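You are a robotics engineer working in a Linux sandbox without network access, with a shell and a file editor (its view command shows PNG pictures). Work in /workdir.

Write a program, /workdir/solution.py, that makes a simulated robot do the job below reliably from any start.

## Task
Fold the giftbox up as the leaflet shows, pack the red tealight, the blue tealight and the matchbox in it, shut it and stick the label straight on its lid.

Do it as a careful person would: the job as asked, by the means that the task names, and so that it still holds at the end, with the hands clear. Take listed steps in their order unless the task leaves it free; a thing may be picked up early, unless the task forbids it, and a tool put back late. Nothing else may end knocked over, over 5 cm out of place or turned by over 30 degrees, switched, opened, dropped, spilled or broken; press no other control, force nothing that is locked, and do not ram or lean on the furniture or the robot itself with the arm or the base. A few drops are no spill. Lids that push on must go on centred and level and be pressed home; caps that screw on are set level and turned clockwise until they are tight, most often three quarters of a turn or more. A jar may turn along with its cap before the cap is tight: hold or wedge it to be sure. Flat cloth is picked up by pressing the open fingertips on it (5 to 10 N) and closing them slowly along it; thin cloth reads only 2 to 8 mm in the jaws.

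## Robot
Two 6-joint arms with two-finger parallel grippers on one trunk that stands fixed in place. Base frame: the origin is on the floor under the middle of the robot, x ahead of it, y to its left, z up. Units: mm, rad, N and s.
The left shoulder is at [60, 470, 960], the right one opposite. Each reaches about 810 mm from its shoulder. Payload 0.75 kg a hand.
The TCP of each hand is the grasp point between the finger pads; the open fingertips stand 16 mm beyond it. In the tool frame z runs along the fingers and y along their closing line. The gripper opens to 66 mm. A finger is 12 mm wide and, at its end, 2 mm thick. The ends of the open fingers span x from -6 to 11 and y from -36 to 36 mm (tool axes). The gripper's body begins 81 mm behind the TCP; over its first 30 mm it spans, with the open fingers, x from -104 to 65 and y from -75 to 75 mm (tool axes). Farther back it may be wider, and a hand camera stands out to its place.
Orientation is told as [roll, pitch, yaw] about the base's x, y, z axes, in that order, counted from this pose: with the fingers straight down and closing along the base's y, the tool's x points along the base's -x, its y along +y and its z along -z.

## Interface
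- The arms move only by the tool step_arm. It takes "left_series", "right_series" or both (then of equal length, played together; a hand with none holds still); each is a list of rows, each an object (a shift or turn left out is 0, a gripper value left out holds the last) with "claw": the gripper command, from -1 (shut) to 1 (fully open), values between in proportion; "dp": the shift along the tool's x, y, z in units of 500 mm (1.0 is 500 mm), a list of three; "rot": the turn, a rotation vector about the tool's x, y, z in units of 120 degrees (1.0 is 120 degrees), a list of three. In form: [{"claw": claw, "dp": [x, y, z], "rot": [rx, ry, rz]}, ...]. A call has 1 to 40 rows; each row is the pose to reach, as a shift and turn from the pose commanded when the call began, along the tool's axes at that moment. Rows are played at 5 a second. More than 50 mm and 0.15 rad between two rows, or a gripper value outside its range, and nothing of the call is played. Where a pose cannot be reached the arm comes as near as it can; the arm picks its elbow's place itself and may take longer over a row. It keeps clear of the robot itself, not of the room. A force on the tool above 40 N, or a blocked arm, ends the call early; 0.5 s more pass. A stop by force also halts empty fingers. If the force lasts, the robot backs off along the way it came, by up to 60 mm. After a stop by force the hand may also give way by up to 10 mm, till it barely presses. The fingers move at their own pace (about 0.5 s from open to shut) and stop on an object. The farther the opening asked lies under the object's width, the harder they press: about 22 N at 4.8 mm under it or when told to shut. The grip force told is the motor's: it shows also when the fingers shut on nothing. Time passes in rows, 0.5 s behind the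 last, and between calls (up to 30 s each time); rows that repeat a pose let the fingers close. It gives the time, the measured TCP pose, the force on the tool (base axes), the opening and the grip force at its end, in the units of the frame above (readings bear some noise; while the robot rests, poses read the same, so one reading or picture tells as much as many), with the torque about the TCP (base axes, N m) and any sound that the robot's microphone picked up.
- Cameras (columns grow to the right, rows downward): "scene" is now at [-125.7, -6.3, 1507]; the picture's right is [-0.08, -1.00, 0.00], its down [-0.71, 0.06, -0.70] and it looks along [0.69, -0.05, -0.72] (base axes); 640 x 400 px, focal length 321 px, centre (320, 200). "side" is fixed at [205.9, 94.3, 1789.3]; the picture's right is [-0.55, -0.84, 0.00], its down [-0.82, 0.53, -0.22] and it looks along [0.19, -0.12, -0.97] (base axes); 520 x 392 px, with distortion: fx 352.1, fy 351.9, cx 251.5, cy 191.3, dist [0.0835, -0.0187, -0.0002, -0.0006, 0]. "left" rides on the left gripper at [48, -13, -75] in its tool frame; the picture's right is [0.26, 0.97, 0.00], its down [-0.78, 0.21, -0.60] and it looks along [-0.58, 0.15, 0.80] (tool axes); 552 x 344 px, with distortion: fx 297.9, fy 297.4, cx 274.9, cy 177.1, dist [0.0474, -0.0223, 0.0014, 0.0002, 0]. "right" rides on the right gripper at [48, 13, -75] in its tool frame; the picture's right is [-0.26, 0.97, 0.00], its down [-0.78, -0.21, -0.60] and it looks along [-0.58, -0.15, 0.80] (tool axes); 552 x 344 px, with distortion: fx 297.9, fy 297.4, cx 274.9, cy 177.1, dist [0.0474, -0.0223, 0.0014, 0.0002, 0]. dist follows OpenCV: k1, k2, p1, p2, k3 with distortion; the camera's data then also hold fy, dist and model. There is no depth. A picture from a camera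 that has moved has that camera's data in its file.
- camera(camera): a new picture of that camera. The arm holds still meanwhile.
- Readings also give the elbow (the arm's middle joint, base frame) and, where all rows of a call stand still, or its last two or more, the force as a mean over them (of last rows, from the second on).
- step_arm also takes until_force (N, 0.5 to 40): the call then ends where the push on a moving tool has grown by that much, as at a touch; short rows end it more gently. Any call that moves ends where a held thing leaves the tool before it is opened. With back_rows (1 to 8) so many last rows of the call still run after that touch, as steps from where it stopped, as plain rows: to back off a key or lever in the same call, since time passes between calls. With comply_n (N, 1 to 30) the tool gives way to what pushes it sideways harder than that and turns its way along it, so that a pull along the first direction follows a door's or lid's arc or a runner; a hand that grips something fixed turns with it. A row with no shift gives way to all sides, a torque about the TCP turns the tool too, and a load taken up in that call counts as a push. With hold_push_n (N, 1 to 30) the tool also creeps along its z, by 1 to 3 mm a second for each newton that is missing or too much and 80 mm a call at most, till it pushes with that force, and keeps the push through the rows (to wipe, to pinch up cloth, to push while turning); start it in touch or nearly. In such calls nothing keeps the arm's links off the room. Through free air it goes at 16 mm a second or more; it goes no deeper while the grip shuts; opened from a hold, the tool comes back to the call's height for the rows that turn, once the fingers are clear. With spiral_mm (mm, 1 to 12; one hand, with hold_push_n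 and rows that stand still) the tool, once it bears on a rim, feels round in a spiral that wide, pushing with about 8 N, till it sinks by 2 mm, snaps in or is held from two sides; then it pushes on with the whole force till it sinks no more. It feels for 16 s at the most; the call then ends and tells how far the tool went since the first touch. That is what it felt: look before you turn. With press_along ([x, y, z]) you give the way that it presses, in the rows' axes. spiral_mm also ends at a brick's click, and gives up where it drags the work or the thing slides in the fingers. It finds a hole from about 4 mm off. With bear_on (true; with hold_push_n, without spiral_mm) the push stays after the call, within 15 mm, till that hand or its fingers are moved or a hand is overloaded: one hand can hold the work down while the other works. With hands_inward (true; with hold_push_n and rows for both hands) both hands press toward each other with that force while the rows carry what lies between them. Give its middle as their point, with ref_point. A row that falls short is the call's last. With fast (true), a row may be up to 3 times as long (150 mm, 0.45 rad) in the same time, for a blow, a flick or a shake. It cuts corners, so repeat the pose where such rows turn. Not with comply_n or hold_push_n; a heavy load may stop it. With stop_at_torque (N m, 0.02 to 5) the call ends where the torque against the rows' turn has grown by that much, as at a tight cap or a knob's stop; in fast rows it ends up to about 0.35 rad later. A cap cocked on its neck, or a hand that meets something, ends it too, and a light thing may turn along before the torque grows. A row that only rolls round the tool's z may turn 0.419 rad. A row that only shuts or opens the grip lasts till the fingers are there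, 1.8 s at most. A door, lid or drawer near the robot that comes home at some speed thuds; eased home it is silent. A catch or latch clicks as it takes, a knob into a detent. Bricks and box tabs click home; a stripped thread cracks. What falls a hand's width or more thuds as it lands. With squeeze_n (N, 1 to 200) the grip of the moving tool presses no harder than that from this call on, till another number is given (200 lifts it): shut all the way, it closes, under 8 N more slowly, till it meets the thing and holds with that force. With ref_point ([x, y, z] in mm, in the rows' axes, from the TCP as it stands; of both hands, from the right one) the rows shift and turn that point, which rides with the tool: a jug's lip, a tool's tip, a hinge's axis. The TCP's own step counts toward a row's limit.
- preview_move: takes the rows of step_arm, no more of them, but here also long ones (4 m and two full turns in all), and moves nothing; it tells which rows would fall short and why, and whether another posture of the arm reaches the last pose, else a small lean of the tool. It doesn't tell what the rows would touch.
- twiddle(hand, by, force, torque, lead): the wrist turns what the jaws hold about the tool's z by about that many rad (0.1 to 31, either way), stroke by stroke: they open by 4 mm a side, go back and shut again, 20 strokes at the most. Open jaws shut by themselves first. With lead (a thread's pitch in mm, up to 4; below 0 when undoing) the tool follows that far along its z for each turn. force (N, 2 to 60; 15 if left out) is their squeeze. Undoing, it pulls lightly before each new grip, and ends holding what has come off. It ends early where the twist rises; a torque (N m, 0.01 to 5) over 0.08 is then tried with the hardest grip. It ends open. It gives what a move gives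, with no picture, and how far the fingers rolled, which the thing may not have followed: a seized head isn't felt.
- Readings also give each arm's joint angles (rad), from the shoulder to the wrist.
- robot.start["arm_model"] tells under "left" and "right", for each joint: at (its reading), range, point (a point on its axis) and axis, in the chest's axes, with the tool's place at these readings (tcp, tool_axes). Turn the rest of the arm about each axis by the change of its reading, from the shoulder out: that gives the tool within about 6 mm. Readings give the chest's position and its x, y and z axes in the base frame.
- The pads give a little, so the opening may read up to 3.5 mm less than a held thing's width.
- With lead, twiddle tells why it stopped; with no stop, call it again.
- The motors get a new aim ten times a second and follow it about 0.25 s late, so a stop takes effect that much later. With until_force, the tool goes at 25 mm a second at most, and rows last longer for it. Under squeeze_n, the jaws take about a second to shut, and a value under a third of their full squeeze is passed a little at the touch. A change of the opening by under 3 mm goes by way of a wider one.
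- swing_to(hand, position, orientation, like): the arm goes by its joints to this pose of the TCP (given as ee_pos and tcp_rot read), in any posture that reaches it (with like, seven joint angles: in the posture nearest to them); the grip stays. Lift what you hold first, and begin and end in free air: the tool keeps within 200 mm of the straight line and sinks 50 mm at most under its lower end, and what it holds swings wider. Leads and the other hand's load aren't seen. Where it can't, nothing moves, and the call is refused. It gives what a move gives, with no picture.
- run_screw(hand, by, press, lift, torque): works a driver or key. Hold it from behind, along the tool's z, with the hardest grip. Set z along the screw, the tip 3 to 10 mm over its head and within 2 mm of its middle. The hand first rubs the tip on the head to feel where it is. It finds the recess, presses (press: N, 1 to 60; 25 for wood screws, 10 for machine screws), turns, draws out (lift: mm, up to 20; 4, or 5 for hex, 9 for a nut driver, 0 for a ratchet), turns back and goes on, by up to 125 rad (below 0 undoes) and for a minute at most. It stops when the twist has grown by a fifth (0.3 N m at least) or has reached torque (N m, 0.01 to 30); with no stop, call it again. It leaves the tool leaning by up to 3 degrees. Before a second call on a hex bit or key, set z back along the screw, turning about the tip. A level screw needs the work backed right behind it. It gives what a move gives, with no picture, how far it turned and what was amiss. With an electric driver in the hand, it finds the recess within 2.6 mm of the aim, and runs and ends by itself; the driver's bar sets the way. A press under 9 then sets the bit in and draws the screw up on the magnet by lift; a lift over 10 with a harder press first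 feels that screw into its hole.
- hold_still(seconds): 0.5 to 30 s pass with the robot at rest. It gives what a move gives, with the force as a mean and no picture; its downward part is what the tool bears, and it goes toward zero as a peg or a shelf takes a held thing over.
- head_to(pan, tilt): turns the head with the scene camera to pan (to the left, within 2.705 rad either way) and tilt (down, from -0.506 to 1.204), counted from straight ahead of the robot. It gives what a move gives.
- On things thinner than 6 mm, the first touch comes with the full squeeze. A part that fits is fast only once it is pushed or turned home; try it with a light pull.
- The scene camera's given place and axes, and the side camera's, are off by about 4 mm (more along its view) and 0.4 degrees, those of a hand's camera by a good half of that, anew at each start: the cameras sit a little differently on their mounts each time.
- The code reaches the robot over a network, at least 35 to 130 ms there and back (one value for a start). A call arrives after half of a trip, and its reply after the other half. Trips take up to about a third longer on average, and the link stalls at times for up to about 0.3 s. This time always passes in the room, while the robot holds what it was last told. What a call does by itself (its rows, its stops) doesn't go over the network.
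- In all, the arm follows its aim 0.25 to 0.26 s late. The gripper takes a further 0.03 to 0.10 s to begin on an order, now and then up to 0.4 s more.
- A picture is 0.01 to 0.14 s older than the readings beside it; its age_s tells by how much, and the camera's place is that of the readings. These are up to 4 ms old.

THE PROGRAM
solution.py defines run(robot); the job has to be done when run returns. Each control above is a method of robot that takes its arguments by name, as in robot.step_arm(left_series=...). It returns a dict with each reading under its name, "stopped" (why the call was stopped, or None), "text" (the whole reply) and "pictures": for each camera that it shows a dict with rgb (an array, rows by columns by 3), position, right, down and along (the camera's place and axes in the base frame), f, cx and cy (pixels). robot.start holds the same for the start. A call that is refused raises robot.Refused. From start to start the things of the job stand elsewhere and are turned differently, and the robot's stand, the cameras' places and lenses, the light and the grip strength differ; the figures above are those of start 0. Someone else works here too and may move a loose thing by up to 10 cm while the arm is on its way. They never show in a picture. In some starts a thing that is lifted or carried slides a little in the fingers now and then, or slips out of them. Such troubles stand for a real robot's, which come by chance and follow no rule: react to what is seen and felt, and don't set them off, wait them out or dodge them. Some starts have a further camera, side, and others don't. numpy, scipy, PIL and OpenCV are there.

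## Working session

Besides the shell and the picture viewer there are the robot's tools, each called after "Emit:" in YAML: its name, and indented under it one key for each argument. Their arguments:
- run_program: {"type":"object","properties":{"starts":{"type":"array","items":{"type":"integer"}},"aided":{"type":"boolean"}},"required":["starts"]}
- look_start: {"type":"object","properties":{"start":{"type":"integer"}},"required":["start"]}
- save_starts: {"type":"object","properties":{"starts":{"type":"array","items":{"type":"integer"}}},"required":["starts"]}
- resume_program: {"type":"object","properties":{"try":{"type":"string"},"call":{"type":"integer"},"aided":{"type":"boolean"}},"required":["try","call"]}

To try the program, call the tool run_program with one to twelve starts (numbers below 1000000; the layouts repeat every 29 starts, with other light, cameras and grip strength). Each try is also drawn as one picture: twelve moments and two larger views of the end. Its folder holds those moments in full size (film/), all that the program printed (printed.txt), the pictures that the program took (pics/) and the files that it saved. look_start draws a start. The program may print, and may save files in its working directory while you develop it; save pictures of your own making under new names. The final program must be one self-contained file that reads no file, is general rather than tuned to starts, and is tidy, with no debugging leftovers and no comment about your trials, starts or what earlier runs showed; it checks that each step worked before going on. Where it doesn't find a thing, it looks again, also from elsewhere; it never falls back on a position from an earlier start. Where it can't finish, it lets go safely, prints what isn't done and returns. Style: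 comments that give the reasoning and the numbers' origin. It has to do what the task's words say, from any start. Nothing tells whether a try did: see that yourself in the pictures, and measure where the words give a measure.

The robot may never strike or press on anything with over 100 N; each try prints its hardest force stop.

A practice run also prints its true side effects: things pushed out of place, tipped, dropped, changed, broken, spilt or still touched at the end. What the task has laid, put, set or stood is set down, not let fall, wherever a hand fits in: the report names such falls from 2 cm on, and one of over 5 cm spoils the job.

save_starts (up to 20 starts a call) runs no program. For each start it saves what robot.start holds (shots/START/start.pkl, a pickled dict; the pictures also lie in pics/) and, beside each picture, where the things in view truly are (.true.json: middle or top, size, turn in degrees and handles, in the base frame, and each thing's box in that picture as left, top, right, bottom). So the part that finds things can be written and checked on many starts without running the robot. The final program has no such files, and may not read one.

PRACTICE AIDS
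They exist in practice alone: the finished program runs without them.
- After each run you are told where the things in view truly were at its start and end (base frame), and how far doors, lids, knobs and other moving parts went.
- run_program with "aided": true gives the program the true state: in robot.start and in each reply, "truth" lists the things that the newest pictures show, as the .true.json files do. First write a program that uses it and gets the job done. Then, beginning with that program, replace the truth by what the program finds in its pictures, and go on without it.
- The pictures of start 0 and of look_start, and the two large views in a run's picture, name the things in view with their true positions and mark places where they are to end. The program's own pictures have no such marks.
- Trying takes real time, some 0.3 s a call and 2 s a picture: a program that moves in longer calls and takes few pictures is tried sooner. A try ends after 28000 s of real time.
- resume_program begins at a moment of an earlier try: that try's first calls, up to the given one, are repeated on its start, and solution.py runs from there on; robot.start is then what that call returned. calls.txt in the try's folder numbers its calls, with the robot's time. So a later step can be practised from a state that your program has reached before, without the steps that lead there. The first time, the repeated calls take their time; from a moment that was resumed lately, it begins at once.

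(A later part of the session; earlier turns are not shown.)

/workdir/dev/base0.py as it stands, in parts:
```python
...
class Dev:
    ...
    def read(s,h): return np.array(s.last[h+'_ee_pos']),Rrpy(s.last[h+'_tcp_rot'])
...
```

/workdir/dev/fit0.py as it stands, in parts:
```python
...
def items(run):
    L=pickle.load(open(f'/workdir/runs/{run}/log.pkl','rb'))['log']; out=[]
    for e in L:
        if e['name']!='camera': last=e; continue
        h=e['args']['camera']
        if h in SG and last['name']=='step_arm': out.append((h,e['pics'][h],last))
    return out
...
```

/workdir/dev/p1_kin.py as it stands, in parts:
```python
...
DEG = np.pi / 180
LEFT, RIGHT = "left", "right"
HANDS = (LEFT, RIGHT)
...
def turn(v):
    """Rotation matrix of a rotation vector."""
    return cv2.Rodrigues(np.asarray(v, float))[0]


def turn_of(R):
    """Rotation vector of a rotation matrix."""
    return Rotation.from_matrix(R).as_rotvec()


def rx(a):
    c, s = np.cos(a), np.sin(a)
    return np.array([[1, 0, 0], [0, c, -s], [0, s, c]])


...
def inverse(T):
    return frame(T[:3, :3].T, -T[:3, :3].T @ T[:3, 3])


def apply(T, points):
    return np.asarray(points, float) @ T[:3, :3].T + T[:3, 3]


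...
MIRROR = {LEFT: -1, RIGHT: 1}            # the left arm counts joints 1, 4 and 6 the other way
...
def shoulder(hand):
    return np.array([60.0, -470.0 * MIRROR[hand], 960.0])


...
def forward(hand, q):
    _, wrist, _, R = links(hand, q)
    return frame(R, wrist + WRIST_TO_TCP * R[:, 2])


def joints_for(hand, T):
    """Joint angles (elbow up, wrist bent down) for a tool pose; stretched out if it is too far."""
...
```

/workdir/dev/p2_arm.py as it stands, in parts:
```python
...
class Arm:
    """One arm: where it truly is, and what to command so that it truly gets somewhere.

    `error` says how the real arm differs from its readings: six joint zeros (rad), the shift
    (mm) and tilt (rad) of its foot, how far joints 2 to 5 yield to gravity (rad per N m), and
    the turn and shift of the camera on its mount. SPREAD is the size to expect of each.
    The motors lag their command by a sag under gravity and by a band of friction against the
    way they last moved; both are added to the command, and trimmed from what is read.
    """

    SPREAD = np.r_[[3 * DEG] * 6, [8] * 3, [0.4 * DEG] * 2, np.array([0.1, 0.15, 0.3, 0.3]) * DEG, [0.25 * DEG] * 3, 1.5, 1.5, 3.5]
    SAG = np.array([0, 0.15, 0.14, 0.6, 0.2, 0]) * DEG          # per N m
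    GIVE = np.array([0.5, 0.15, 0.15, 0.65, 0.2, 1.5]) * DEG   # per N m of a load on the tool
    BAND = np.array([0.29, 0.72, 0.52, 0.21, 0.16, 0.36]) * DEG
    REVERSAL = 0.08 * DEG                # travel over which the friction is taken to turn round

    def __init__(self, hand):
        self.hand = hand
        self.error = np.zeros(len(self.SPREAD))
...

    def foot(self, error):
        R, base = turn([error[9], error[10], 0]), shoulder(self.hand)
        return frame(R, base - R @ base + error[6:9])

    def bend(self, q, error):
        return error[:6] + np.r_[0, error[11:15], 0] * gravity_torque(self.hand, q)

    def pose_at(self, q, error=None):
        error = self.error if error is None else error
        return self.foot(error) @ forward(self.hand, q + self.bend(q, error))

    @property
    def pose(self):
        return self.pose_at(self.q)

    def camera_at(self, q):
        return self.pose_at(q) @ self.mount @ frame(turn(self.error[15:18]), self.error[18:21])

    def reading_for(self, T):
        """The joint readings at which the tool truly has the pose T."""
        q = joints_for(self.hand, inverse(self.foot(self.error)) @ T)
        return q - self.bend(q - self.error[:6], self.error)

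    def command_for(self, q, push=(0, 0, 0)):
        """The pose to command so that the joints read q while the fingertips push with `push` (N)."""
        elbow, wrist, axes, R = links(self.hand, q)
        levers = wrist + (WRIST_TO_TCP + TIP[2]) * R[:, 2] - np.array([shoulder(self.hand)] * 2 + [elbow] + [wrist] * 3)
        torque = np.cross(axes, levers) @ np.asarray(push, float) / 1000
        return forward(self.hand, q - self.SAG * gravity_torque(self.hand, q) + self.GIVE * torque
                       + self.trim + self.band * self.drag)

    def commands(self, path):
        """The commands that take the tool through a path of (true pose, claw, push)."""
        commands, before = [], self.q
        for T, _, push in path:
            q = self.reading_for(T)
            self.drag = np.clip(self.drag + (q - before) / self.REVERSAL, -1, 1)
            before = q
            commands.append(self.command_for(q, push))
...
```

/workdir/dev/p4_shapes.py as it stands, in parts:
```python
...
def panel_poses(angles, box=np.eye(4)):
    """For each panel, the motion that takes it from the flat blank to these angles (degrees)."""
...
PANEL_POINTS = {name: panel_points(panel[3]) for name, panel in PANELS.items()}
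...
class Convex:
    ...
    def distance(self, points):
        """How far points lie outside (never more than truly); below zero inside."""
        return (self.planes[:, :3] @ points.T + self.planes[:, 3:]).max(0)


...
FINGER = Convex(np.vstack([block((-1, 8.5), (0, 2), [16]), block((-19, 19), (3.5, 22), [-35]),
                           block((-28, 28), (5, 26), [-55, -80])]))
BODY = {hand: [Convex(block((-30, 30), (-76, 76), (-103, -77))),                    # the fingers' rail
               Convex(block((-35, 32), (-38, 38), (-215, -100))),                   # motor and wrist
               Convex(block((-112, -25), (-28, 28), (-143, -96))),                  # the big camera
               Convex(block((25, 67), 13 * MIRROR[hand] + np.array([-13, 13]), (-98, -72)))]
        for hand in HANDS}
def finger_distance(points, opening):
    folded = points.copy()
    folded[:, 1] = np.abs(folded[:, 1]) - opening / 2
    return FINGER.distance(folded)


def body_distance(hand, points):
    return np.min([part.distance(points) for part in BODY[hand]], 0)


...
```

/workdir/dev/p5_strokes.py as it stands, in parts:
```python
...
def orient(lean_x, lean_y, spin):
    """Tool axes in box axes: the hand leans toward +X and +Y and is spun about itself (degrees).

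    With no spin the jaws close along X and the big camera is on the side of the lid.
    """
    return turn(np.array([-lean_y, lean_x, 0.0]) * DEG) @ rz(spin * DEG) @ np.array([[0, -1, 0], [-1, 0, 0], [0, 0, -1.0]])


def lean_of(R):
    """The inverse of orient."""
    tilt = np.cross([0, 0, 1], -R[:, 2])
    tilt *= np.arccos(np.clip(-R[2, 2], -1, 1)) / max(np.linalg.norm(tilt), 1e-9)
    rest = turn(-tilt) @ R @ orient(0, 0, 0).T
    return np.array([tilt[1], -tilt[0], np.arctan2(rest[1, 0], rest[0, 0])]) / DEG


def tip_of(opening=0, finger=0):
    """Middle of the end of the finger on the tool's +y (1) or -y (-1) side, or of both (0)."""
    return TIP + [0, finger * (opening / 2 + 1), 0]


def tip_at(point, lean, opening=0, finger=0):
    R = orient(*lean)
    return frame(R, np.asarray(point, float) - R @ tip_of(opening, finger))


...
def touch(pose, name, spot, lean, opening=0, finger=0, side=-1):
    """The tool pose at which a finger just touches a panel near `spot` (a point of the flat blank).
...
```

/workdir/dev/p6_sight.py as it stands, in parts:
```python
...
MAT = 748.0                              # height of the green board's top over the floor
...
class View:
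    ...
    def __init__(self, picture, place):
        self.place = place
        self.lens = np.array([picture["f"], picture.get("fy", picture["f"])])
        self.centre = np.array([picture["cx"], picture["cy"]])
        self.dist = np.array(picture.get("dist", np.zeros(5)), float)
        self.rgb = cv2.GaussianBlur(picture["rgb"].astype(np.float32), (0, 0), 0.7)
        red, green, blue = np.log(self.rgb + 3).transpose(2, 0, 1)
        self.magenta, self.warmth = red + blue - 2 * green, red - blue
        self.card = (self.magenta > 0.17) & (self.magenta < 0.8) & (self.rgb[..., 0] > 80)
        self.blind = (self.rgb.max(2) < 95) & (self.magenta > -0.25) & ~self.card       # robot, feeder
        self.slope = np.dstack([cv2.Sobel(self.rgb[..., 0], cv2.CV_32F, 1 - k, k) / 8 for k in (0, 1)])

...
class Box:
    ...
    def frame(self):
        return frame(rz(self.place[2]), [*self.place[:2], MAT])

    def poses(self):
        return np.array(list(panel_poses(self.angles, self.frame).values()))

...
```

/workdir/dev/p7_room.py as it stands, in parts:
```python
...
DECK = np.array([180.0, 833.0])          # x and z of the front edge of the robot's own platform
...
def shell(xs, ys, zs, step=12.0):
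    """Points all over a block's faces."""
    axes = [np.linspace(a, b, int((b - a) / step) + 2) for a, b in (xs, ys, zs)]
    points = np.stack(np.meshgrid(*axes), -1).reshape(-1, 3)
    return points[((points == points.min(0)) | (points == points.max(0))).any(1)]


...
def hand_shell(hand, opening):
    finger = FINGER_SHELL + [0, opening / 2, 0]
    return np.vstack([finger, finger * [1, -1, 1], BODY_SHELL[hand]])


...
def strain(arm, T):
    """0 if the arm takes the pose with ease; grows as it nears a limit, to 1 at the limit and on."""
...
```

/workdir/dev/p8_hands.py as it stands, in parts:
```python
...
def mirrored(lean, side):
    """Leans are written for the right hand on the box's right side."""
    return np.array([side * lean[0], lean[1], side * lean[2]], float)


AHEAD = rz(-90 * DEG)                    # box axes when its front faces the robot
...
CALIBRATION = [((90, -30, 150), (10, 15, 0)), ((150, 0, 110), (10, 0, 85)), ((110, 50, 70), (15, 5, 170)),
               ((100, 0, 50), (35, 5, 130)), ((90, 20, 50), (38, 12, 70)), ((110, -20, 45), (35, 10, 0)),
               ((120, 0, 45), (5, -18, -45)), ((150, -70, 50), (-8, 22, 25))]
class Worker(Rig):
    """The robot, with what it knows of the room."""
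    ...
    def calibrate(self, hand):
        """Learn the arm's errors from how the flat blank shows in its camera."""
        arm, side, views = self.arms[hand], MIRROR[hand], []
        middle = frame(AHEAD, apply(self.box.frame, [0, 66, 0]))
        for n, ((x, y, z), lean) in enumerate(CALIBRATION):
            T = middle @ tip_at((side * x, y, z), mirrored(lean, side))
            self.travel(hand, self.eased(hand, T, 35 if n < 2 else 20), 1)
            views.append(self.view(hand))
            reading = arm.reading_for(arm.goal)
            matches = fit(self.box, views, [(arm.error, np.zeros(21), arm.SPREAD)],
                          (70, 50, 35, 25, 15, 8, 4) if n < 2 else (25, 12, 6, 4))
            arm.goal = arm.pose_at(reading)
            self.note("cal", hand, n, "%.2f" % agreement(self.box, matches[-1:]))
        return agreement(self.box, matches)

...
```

```bash
cd /workdir/dev; python3 - <<'E'
s=open('p6_sight.py').read()
s=s.replace('''        self.card = (self.magenta > 0.17) & (self.magenta < 0.8) & (self.rgb[..., 0] > 80)
''','''        least = np.interp(self.rgb[..., 0], [235, 250], [0.17, 0.06])                   # overexposed card pales
        self.card = (self.magenta > least) & (self.magenta < 0.8) & (self.rgb[..., 0] > 80)
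''')
open('p6_sight.py','w').write(s)
s=open('p2_arm.py').read()
s=s.replace('''of its foot, how far joints 2 to 5 yield to gravity (rad per N m), and
    the turn and shift of the camera on its mount.''','''of its foot, and the turn and shift of the camera on its mount.
   ''')
s=s.replace("[8] * 3, [0.4 * DEG] * 2, np.array([0.1, 0.15, 0.3, 0.3]) * DEG,","[10] * 3, [0.4 * DEG] * 2,")
a=s.index("    def foot("); b=s.index("    def command_for")
s=s[:a]+'''    @property
    def foot(self):
        R, base = turn([*self.error[9:11], 0]), shoulder(self.hand)
        return frame(R, base - R @ base + self.error[6:9])

    def pose_at(self, q):
        return self.foot @ forward(self.hand, q + self.error[:6])

    @property
    def pose(self):
        return self.pose_at(self.q)

    def camera_at(self, q):
        return self.pose_at(q) @ self.mount @ frame(turn(self.error[11:14]), self.error[14:17])

    def reading_for(self, T):
        """The joint readings at which the tool truly has the pose T."""
        return joints_for(self.hand, inverse(self.foot) @ T) - self.error[:6]

'''+s[b:]
open('p2_arm.py','w').write(s)
s=open('p8_hands.py').read().replace("np.zeros(21)","0 * arm.SPREAD"); open('p8_hands.py','w').write(s)
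E
cat > plan.py <<'E'
# offline orientation search at the working poses, right hand / right side only (mirror for left)
from lib import *
WP=[frame(AHEAD,(x,y,MAT)) for x,y in((385,-75),(385,90))]
ARM={h:Arm(h) for h in HANDS}
def env(fx=300,px=-205): return np.vstack([shell((-330,330),(px-30,px+10),(25,85),20),shell((fx,fx+120),(-70,165),(0,76),14)]).astype(np.float32)
ENV=env()
def armcost(h,T): return sum(strain(ARM[h],W@T) for W in WP)
def cloud(angles,skip=()): 
    P=panel_poses(angles); return {n:apply(P[n],PANEL_POINTS[n]).astype(np.float32) for n in P if n not in skip}
def gaps(h,T,o,C,name=None,finger=0,extra=None):
    out={}; R=T[:3,:3].astype(np.float32); t=T[:3,3].astype(np.float32)
    for n,p in list(C.items())+[('env',ENV)]+([('other',extra)] if extra is not None else []):
        p=(p-t)@R; p=p[(np.abs(p-[-20,0,-100])<[115,100,140]).all(1)]
        if not len(p): continue
        d=body_distance(h,p).min()
        if n!=name: d=min(d,finger_distance(p,o).min()+(2 if n not in('env','other') else -4))
        elif finger: d=min(d,FINGER.distance(p*[1,-finger,1]-[0,o/2,0]).min()+2)
        out[n]=d-1
    c=apply(T,np.vstack([b.corners for b in BODY[h]])); out['mat']=(c[:,2]-np.where(abs(c[:,0])>250,15,0)).min()-4
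    return out
def pen(g,m=9): return sum(max(0,m-d)**2/10 for d in g.values())
def fmt(g,m=7): return ' '.join('%s:%.0f'%(n if isinstance(n,str) else n[0]+'LR'[n[1]>0],d) for n,d in g.items() if d<m)
def pins(h,tips,states,on='floor',extra=None,top=3,o=0,spins=range(-60,240,30)):
    CS=[cloud(a) if isinstance(a,dict) and not any(isinstance(v,np.ndarray) for v in a.values()) else a for a in states]
    C={n:np.vstack([c[n] for c in CS]) for n in CS[0]}; s=MIRROR[h]
    for tip in tips:
        best=[]
        for x in [(a,b,k) for a in range(-10,51,10) for b in range(-40,41,10) if np.hypot(a,b)<=52 for k in spins]:
            T=tip_at((*tip,4)[:3],mirrored(x,s)); a=armcost(h,T)
            if a>.6: continue
            g=gaps(h,T,o,C,on,0,extra); best.append((pen(g,14)+5*a+(np.hypot(*x[:2])/35)**2,x,fmt(g,13)))
        best.sort(key=lambda b:b[0]); print(tip,[('%.1f'%c,x,g) for c,x,g in best[:top]])
def stroke(h,name,spot,states,modes=((0,0),),extra=None,w=3,side=-1,step=15,spins=range(-75,241,30),more=None,m=9):
    s=MIRROR[h]; S=[(a,panel_poses(a)[name],cloud(a),spot[i] if isinstance(spot,list) else spot) for i,a in enumerate(states)]
    X=np.array([(a,b,k) for a in range(-60,61,step) for b in range(-60,61,step) if np.hypot(a,b)<=62 for k in spins],float)
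    def cost(x,st,o,f):
        T=touch(st[1],name,st[3],mirrored(x,s),o,f*s,side); a=armcost(h,T)
        if a>3: return 500+a,T,{},a,0
        g=gaps(h,T,o,st[2],name,f*s,extra); t=side*(apply(inverse(st[1]),apply(T,tip_of(o,f*s)))[2]-1)-1
        return pen(g,m)+6*a+max(0,t-6)*.4+(np.hypot(*x[:2])/50)**2+(more(x,T,st) if more else 0),T,g,a,t
    Q=Rotation.from_matrix([orient(*x) for x in X]).as_quat(); D=2*np.arccos(np.clip(abs(Q@Q.T),0,1)); D=np.maximum(D,abs(X[:,2]-X[:,2:])*DEG*.8)
    for o,f in modes:
        C=[np.array([cost(x,st,o,f)[0] for x in X]) for st in S]; J=C[0]; back=[]
        for c in C[1:]: M=J[:,None]+w*D**2; back.append(M.argmin(0)); J=M.min(0)+c
        k=[J.argmin()]
        for b in back[::-1]: k.append(b[k[-1]])
        xs=X[k[::-1]].copy(); rng=np.random.default_rng(0)
        loc=lambda i,x:cost(x,S[i],o,f)[0]+w*sum(np.sum(turn_of(orient(*x).T@orient(*xs[j]))**2) for j in(i-1,i+1) if 0<=j<len(xs))
        for it in range(5):
            for i in range(len(xs)):
                b=loc(i,xs[i])
                for _ in range(15):
                    x=xs[i]+rng.normal(size=3)*7/(1+it*.6); c=loc(i,x)
                    if c<b: b=c; xs[i]=x
        print('mode',o,f,'J %.1f'%J.min())
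        for x,st in zip(xs,S):
            c,T,g,a,t=cost(x,st,o,f); print('  ',st[0].get(name),tuple(np.round(x).astype(int).tolist()),'c%.1f arm%.1f t%.0f'%(c,a,t),fmt(g))
def other(h,T,o=0): return apply(T,hand_shell(h,o)).astype(np.float32)
E
cat > t.py <<'E'
from plan import *
print('grips')
def grip(skew,Y,al=70,d=24):
    PT=panel_poses({('top',-1):10,('inner',-1):al-10})['inner',-1]
    u=PT[:3,:3]@[-np.cos(skew*DEG),np.sin(skew*DEG),0]; n=PT[:3,2]
    R=np.column_stack([np.cross(n,-u),n,-u]); R=R if R[1,0]<0 else R*[-1,-1,1]
    return frame(R,apply(PT,[-168-d,Y,1])-R@[4.5,0,12])
def roll(a,y): p=np.array([0,y,1.]); R=rx(a*DEG); return frame(R,p-R@p)
for al in(70,85):
 for a,y in((55,-46),(45,-46),(-40,46),(-50,46)):
    T=roll(a,y)@grip(0,0,al); print(al,a,lean_of(T[:3,:3]),'%.1f'%armcost(LEFT,T),fmt(gaps(LEFT,T,0,{}),40),ARM[LEFT].reading_for(WP[0]@T),ARM[LEFT].reading_for(WP[1]@T))
def rolled(name,a):
    y=-46 if name=='front' else 46; P=panel_poses({name:a},roll(a if y<0 else -a,y)); return {n:apply(P[n],PANEL_POINTS[n]).astype(np.float32) for n in P}
pins(RIGHT,[(20,-75),(50,-75)],[rolled('front',a) for a in(0,30,55)],'front',other(LEFT,roll(55,-46)@grip(0,0)))
pins(RIGHT,[(20,76),(50,76)],[rolled('back',a) for a in(0,30,50)],'back',other(LEFT,roll(-50,46)@grip(0,0)))
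print('flap pin'); pins(RIGHT,[(185,-20),(190,0)],[{'back':a,'front':20} for a in(20,60,90,110,125,142)],('inner',1))
print('floor pin'); pins(RIGHT,[(40,10),(80,10),(100,0)],[{'back':a,'front':f} for a,f in((70,20),(85,90),(80,140))])
E
OMP_NUM_THREADS=1 python3 t.py > o1.txt & cat > t2.py <<'E'
from plan import *
stroke(RIGHT,'back',(92,80),[{'back':80}],step=60) if 0 else 0
print('front'); stroke(RIGHT,'front',(60,-82),[{'back':82,'front':a} for a in(50,75,100,120,142)],extra=other(LEFT,tip_at((-80,10,4),(-20,-10,-180))))
print('back'); stroke(RIGHT,'tuck',(92,192),[{'back':a,'front':20} for a in(13,30,60,90,120,143)])
E
OMP_NUM_THREADS=1 python3 t2.py; wait; cat o1.txt
```

```text
front
mode 0 0 J 5.6
   50 (-7, -34, -24) c3.1 arm0.0 t12 
   75 (-8, -32, -19) c0.4 arm0.0 t6 
   100 (-5, -19, -17) c0.2 arm0.0 t4 
   120 (-4, -17, -14) c0.1 arm0.0 t3 
   142 (-1, -19, -13) c0.1 arm0.0 t2 
back
mode 0 0 J 88.1
   None (52, -1, 96) c37.7 arm2.8 t28 lid:1 wingR:5 mat:3
   None (62, -6, 89) c13.8 arm0.8 t23 lid:7
   None (59, 11, 68) c3.7 arm0.0 t12 
   None (26, 14, 77) c0.4 arm0.0 t6 
   None (13, 4, 74) c0.1 arm0.0 t3 
   None (7, 0, 73) c0.0 arm0.0 t2 
grips
70 55 [-23.3 -52.4 -10.5] 4.6 env:22 [ 1.2  0.5  2.2 -2.1  0.7  2.9] [ 0.8  0.4  2.7 -2.7  1.  -2.9]
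70 45 [-22.1 -43.   -8.4] 4.6  [ 1.1  0.5  2.2 -2.   0.5  2.8] [ 0.7  0.3  2.6 -2.9  0.6 -2.9]
70 -40 [-21.7  38.3   7.3] 0.3  [0.6 1.  0.9 0.7 1.6 0.6] [0.3 0.8 1.4 0.5 1.5 0.2]
70 -50 [-22.7  47.7   9.4] 1.7 mat:17 [0.5 1.2 0.6 0.8 1.9 0.7] [0.3 0.9 1.2 0.5 1.8 0.3]
85 55 [ -5.9 -54.8  -2.6] 1.1 env:22 [ 1.3  0.6  2.  -1.5  0.8  2.5] [ 1.   0.4  2.6 -2.1  0.9  3. ]
85 45 [ -5.6 -44.9  -2.1] 0.0  [ 1.2  0.5  2.  -1.3  0.7  2.2] [ 0.9  0.3  2.5 -2.   0.6  2.8]
85 -40 [-5.4 39.9  1.8] 2.6  [0.6 1.4 0.2 0.5 2.1 0.8] [0.4 0.9 1.2 0.3 1.7 0.3]
85 -50 [-5.7 49.9  2.3] 31.3 mat:27 [0.6 1.4 0.2 0.6 2.2 0.8] [0.3 1.  1.  0.4 1.9 0.4]
(20, -75) [('0.1', (10, 0, 150), ''), ('0.1', (10, 0, 180), ''), ('0.2', (10, -10, -60), '')]
(50, -75) [('0.1', (0, -10, -60), ''), ('0.1', (0, -10, 0), ''), ('0.1', (0, -10, 60), '')]
(20, 76) [('13.0', (30, -10, 0), 'floor:5 front:10 lid:13'), ('26.3', (40, -10, 0), 'floor:2 front:8 lid:13 outerR:6'), ('32.1', (30, -10, 30), 'floor:0 front:4 lid:12')]
(50, 76) [('3.8', (30, 0, 0), 'lid:12'), ('4.3', (40, 0, 0), 'lid:12 topR:12 innerR:12'), ('4.5', (30, 0, 60), 'lid:13 outerR:11')]
flap pin
(185, -20) [('0.4', (20, 0, 60), ''), ('2.6', (20, 0, 120), 'tuck:11 wingR:12 env:11'), ('2.8', (20, 30, 120), 'topR:13 wingR:12 env:10')]
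(190, 0) [('0.4', (20, 0, 60), ''), ('0.9', (20, 0, 90), 'tuck:12'), ('1.6', (20, -10, 60), '')]
floor pin
(40, 10) [('35.2', (10, -20, 150), 'front:-5'), ('37.5', (0, -30, 90), 'front:-4'), ('37.6', (10, -30, 90), 'front:-5 front earR:10')]
(80, 10) [('35.3', (0, -30, 90), 'front:-4 front earR:12'), ('36.1', (0, -30, 60), 'front:-5'), ('36.9', (0, -20, 150), 'front:-5 lid:12')]
(100, 0) [('32.7', (-10, -20, 90), 'front:-2 lid:11 outerR:12 front earR:7 wingR:12'), ('38.3', (0, -20, 90), 'front:-1 lid:12 outerR:12 front earR:2 wingR:12'), ('41.4', (-10, -20, 180), 'front:-4 front earR:5')]
```

```bash
cd /workdir/dev
cat > t.py <<'E'
from plan import *
def grip(skew,Y,al=70,d=24,flip=0):
    PT=panel_poses({('top',-1):10,('inner',-1):al-10})['inner',-1]
    u=PT[:3,:3]@[-np.cos(skew*DEG),np.sin(skew*DEG),0]; n=PT[:3,2]
    R=np.column_stack([np.cross(n,-u),n,-u]); R=R if (R[1,0]<0)!=flip else R*[-1,-1,1]
    return frame(R,apply(PT,[-168-d,Y,1])-R@[4.5,0,12])
def roll(a,y): p=np.array([0,y,1.]); R=rx(a*DEG); return frame(R,p-R@p)
for y,A in((-46,(0,25,52)),(46,(0,-25,-48))):
  for al in(65,75,85):
    for flip in(0,1):
      o=[]
      for sk in (np.array([0,15,25,35])*(1 if y<0 else -1)):
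        Ts=[roll(a,y)@grip(sk,0,al,24,flip) for a in A]; C=cloud({'front':85*(y>0)},[('inner',-1),('top',-1)])
        o.append('sk%d arm%.1f gap%.0f'%(sk,max(armcost(LEFT,T) for T in Ts),min(min(gaps(LEFT,Ts[0],0,C).values()),*[min(gaps(LEFT,T,0,{}).values()) for T in Ts])))
      print(y,al,flip,o)
def rolled(name,a):
    y=-46 if name=='front' else 46; P=panel_poses({'front':86,name:a},roll(a if y<0 else -a,y)); return {n:apply(P[n],PANEL_POINTS[n]).astype(np.float32) for n in P}
pins(RIGHT,[(70,78),(90,78)],[rolled('back',a) for a in(0,30,50)],'back')
print('flap pin'); pins(RIGHT,[(185,-10),(190,0)],[{'back':a,'front':86} for a in(20,60,90,110,125,142)],('inner',1))
print('floor pin'); pins(RIGHT,[(50,25),(80,25)],[{'front':f} for f in(20,90,140)])
E
OMP_NUM_THREADS=1 python3 t.py > o1.txt & cat > t2.py <<'E'
from plan import *
print('front'); stroke(RIGHT,'front',(60,-84),[{'front':a} for a in(25,50,75,100,120,142)],extra=other(LEFT,tip_at((-70,25,4),(-20,0,-0))),modes=((66,1),(66,-1)),spins=(-90,90),step=10)
print('back'); stroke(RIGHT,'tuck',(92,195),[{'back':a,'front':86} for a in(16,30,60,90,120,143)],step=10,spins=(60,90,120))
E
OMP_NUM_THREADS=1 python3 t2.py; wait; cat o1.txt
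```

```text
front
mode 66 1 J 1.4
   25 (1, -33, 91) c0.5 arm0.0 t6 
   50 (1, -18, 90) c0.1 arm0.0 t4 
   75 (1, -12, 89) c0.1 arm0.0 t1 
   100 (3, -9, 90) c0.0 arm0.0 t1 
   120 (4, -10, 90) c0.0 arm0.0 t1 
   142 (5, -10, 91) c0.1 arm0.0 t1 
mode 66 -1 J 3.3
   25 (5, -16, -85) c2.3 arm0.0 t11 
   50 (3, -10, -89) c0.0 arm0.0 t6 
   75 (2, -4, -91) c0.0 arm0.0 t2 
   100 (3, -3, -92) c0.0 arm0.0 t1 
   120 (5, -4, -92) c0.0 arm0.0 t1 
   142 (7, -6, -91) c0.0 arm0.0 t1 
back
mode 0 0 J 48.5
   None (55, -6, 89) c23.5 arm1.8 t28 lid:4 mat:7
   None (64, -10, 86) c12.5 arm0.7 t23 
   None (57, 10, 64) c3.4 arm0.0 t11 
   None (32, 18, 66) c0.5 arm0.0 t6 
   None (17, 10, 63) c0.2 arm0.0 t3 
   None (12, 7, 64) c0.1 arm0.0 t2 
-46 65 0 ['sk0 arm7.5 gap20', 'sk15 arm6.1 gap20', 'sk25 arm2.7 gap19', 'sk35 arm0.6 gap19']
-46 65 1 ['sk0 arm6.5 gap-17', 'sk15 arm6.2 gap-8', 'sk25 arm2.7 gap10', 'sk35 arm2.1 gap19']
-46 75 0 ['sk0 arm2.5 gap20', 'sk15 arm2.0 gap20', 'sk25 arm1.8 gap18', 'sk35 arm0.5 gap18']
-46 75 1 ['sk0 arm2.5 gap-22', 'sk15 arm2.1 gap-11', 'sk25 arm1.7 gap9', 'sk35 arm1.8 gap18']
-46 85 0 ['sk0 arm0.7 gap21', 'sk15 arm0.0 gap19', 'sk25 arm0.3 gap18', 'sk35 arm0.7 gap18']
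-46 85 1 ['sk0 arm0.6 gap-21', 'sk15 arm0.0 gap-11', 'sk25 arm0.3 gap8', 'sk35 arm0.8 gap17']
46 65 0 ['sk0 arm0.9 gap17', 'sk-15 arm1.3 gap20', 'sk-25 arm3.8 gap19', 'sk-35 arm8.1 gap19']
46 65 1 ['sk0 arm2.0 gap24', 'sk-15 arm2.1 gap20', 'sk-25 arm4.4 gap19', 'sk-35 arm6.3 gap7']
46 75 0 ['sk0 arm2.2 gap23', 'sk-15 arm0.8 gap19', 'sk-25 arm2.3 gap18', 'sk-35 arm2.4 gap18']
46 75 1 ['sk0 arm1.8 gap23', 'sk-15 arm1.2 gap20', 'sk-25 arm2.3 gap18', 'sk-35 arm2.5 gap8']
46 85 0 ['sk0 arm25.4 gap22', 'sk-15 arm1.2 gap19', 'sk-25 arm0.7 gap17', 'sk-35 arm0.0 gap17']
46 85 1 ['sk0 arm20.2 gap22', 'sk-15 arm0.8 gap19', 'sk-25 arm0.7 gap18', 'sk-35 arm0.0 gap7']
(70, 78) [('22.5', (40, 10, 120), 'lid:9 front earR:2'), ('23.8', (30, 0, -30), 'front:1 lid:10 outerR:9 topR:9'), ('34.2', (40, 0, 30), 'front:0 lid:10 outerR:10 front earR:4')]
(90, 78) [('5.6', (30, 10, 150), 'lid:9'), ('7.8', (40, 10, 30), 'lid:8 back earR:10'), ('9.6', (40, 10, -30), 'lid:9 innerR:12 back earR:8 wingR:12')]
flap pin
(185, -10) [('0.4', (20, 0, 60), ''), ('3.0', (20, 20, 120), 'tuck:12 wingR:12 env:11'), ('3.3', (20, -10, 60), 'tuck:11')]
(190, 0) [('0.4', (20, 0, 60), ''), ('0.9', (20, 0, 90), 'tuck:12'), ('1.6', (20, -10, 60), '')]
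floor pin
(50, 25) [('0.3', (20, 0, -60), ''), ('0.5', (20, 0, 120), ''), ('0.5', (20, -10, 0), '')]
(80, 25) [('0.1', (10, 0, 180), ''), ('0.1', (10, 0, -60), ''), ('0.2', (10, -10, 0), '')]
```

```bash
cd /workdir; ls dev; wc -l dev/p*.py dev/devlib.py dev/lib.py dev/plan.py
```

```text
base0.py
cal4.pkl
cal4.py
design.py
devlib.py
e1.py
e10.py
e11.py
e12.py
e13.py
e14.py
e15.py
e16.py
e17.py
e18.py
e19.py
e2.py
e20.py
e3.py
e4.py
e5.py
e6.py
e7.py
e8.py
e9.py
f0.pkl
fit0.py
fit1.py
hull.py
idk.py
idn.py
lay.py
lib.py
mk.sh
o1.txt
p1_kin.py
p2_arm.py
p3_rig.py
p4_shapes.py
p5_strokes.py
p6_sight.py
p7_room.py
p8_hands.py
plan.py
rect.py
t.py
t2.py
util.py
  125 dev/p1_kin.py
   90 dev/p2_arm.py
  114 dev/p3_rig.py
  110 dev/p4_shapes.py
   57 dev/p5_strokes.py
  270 dev/p6_sight.py
  117 dev/p7_room.py
   97 dev/p8_hands.py
   58 dev/plan.py
   99 dev/devlib.py
   38 dev/lib.py
   58 dev/plan.py
 1233 total
```

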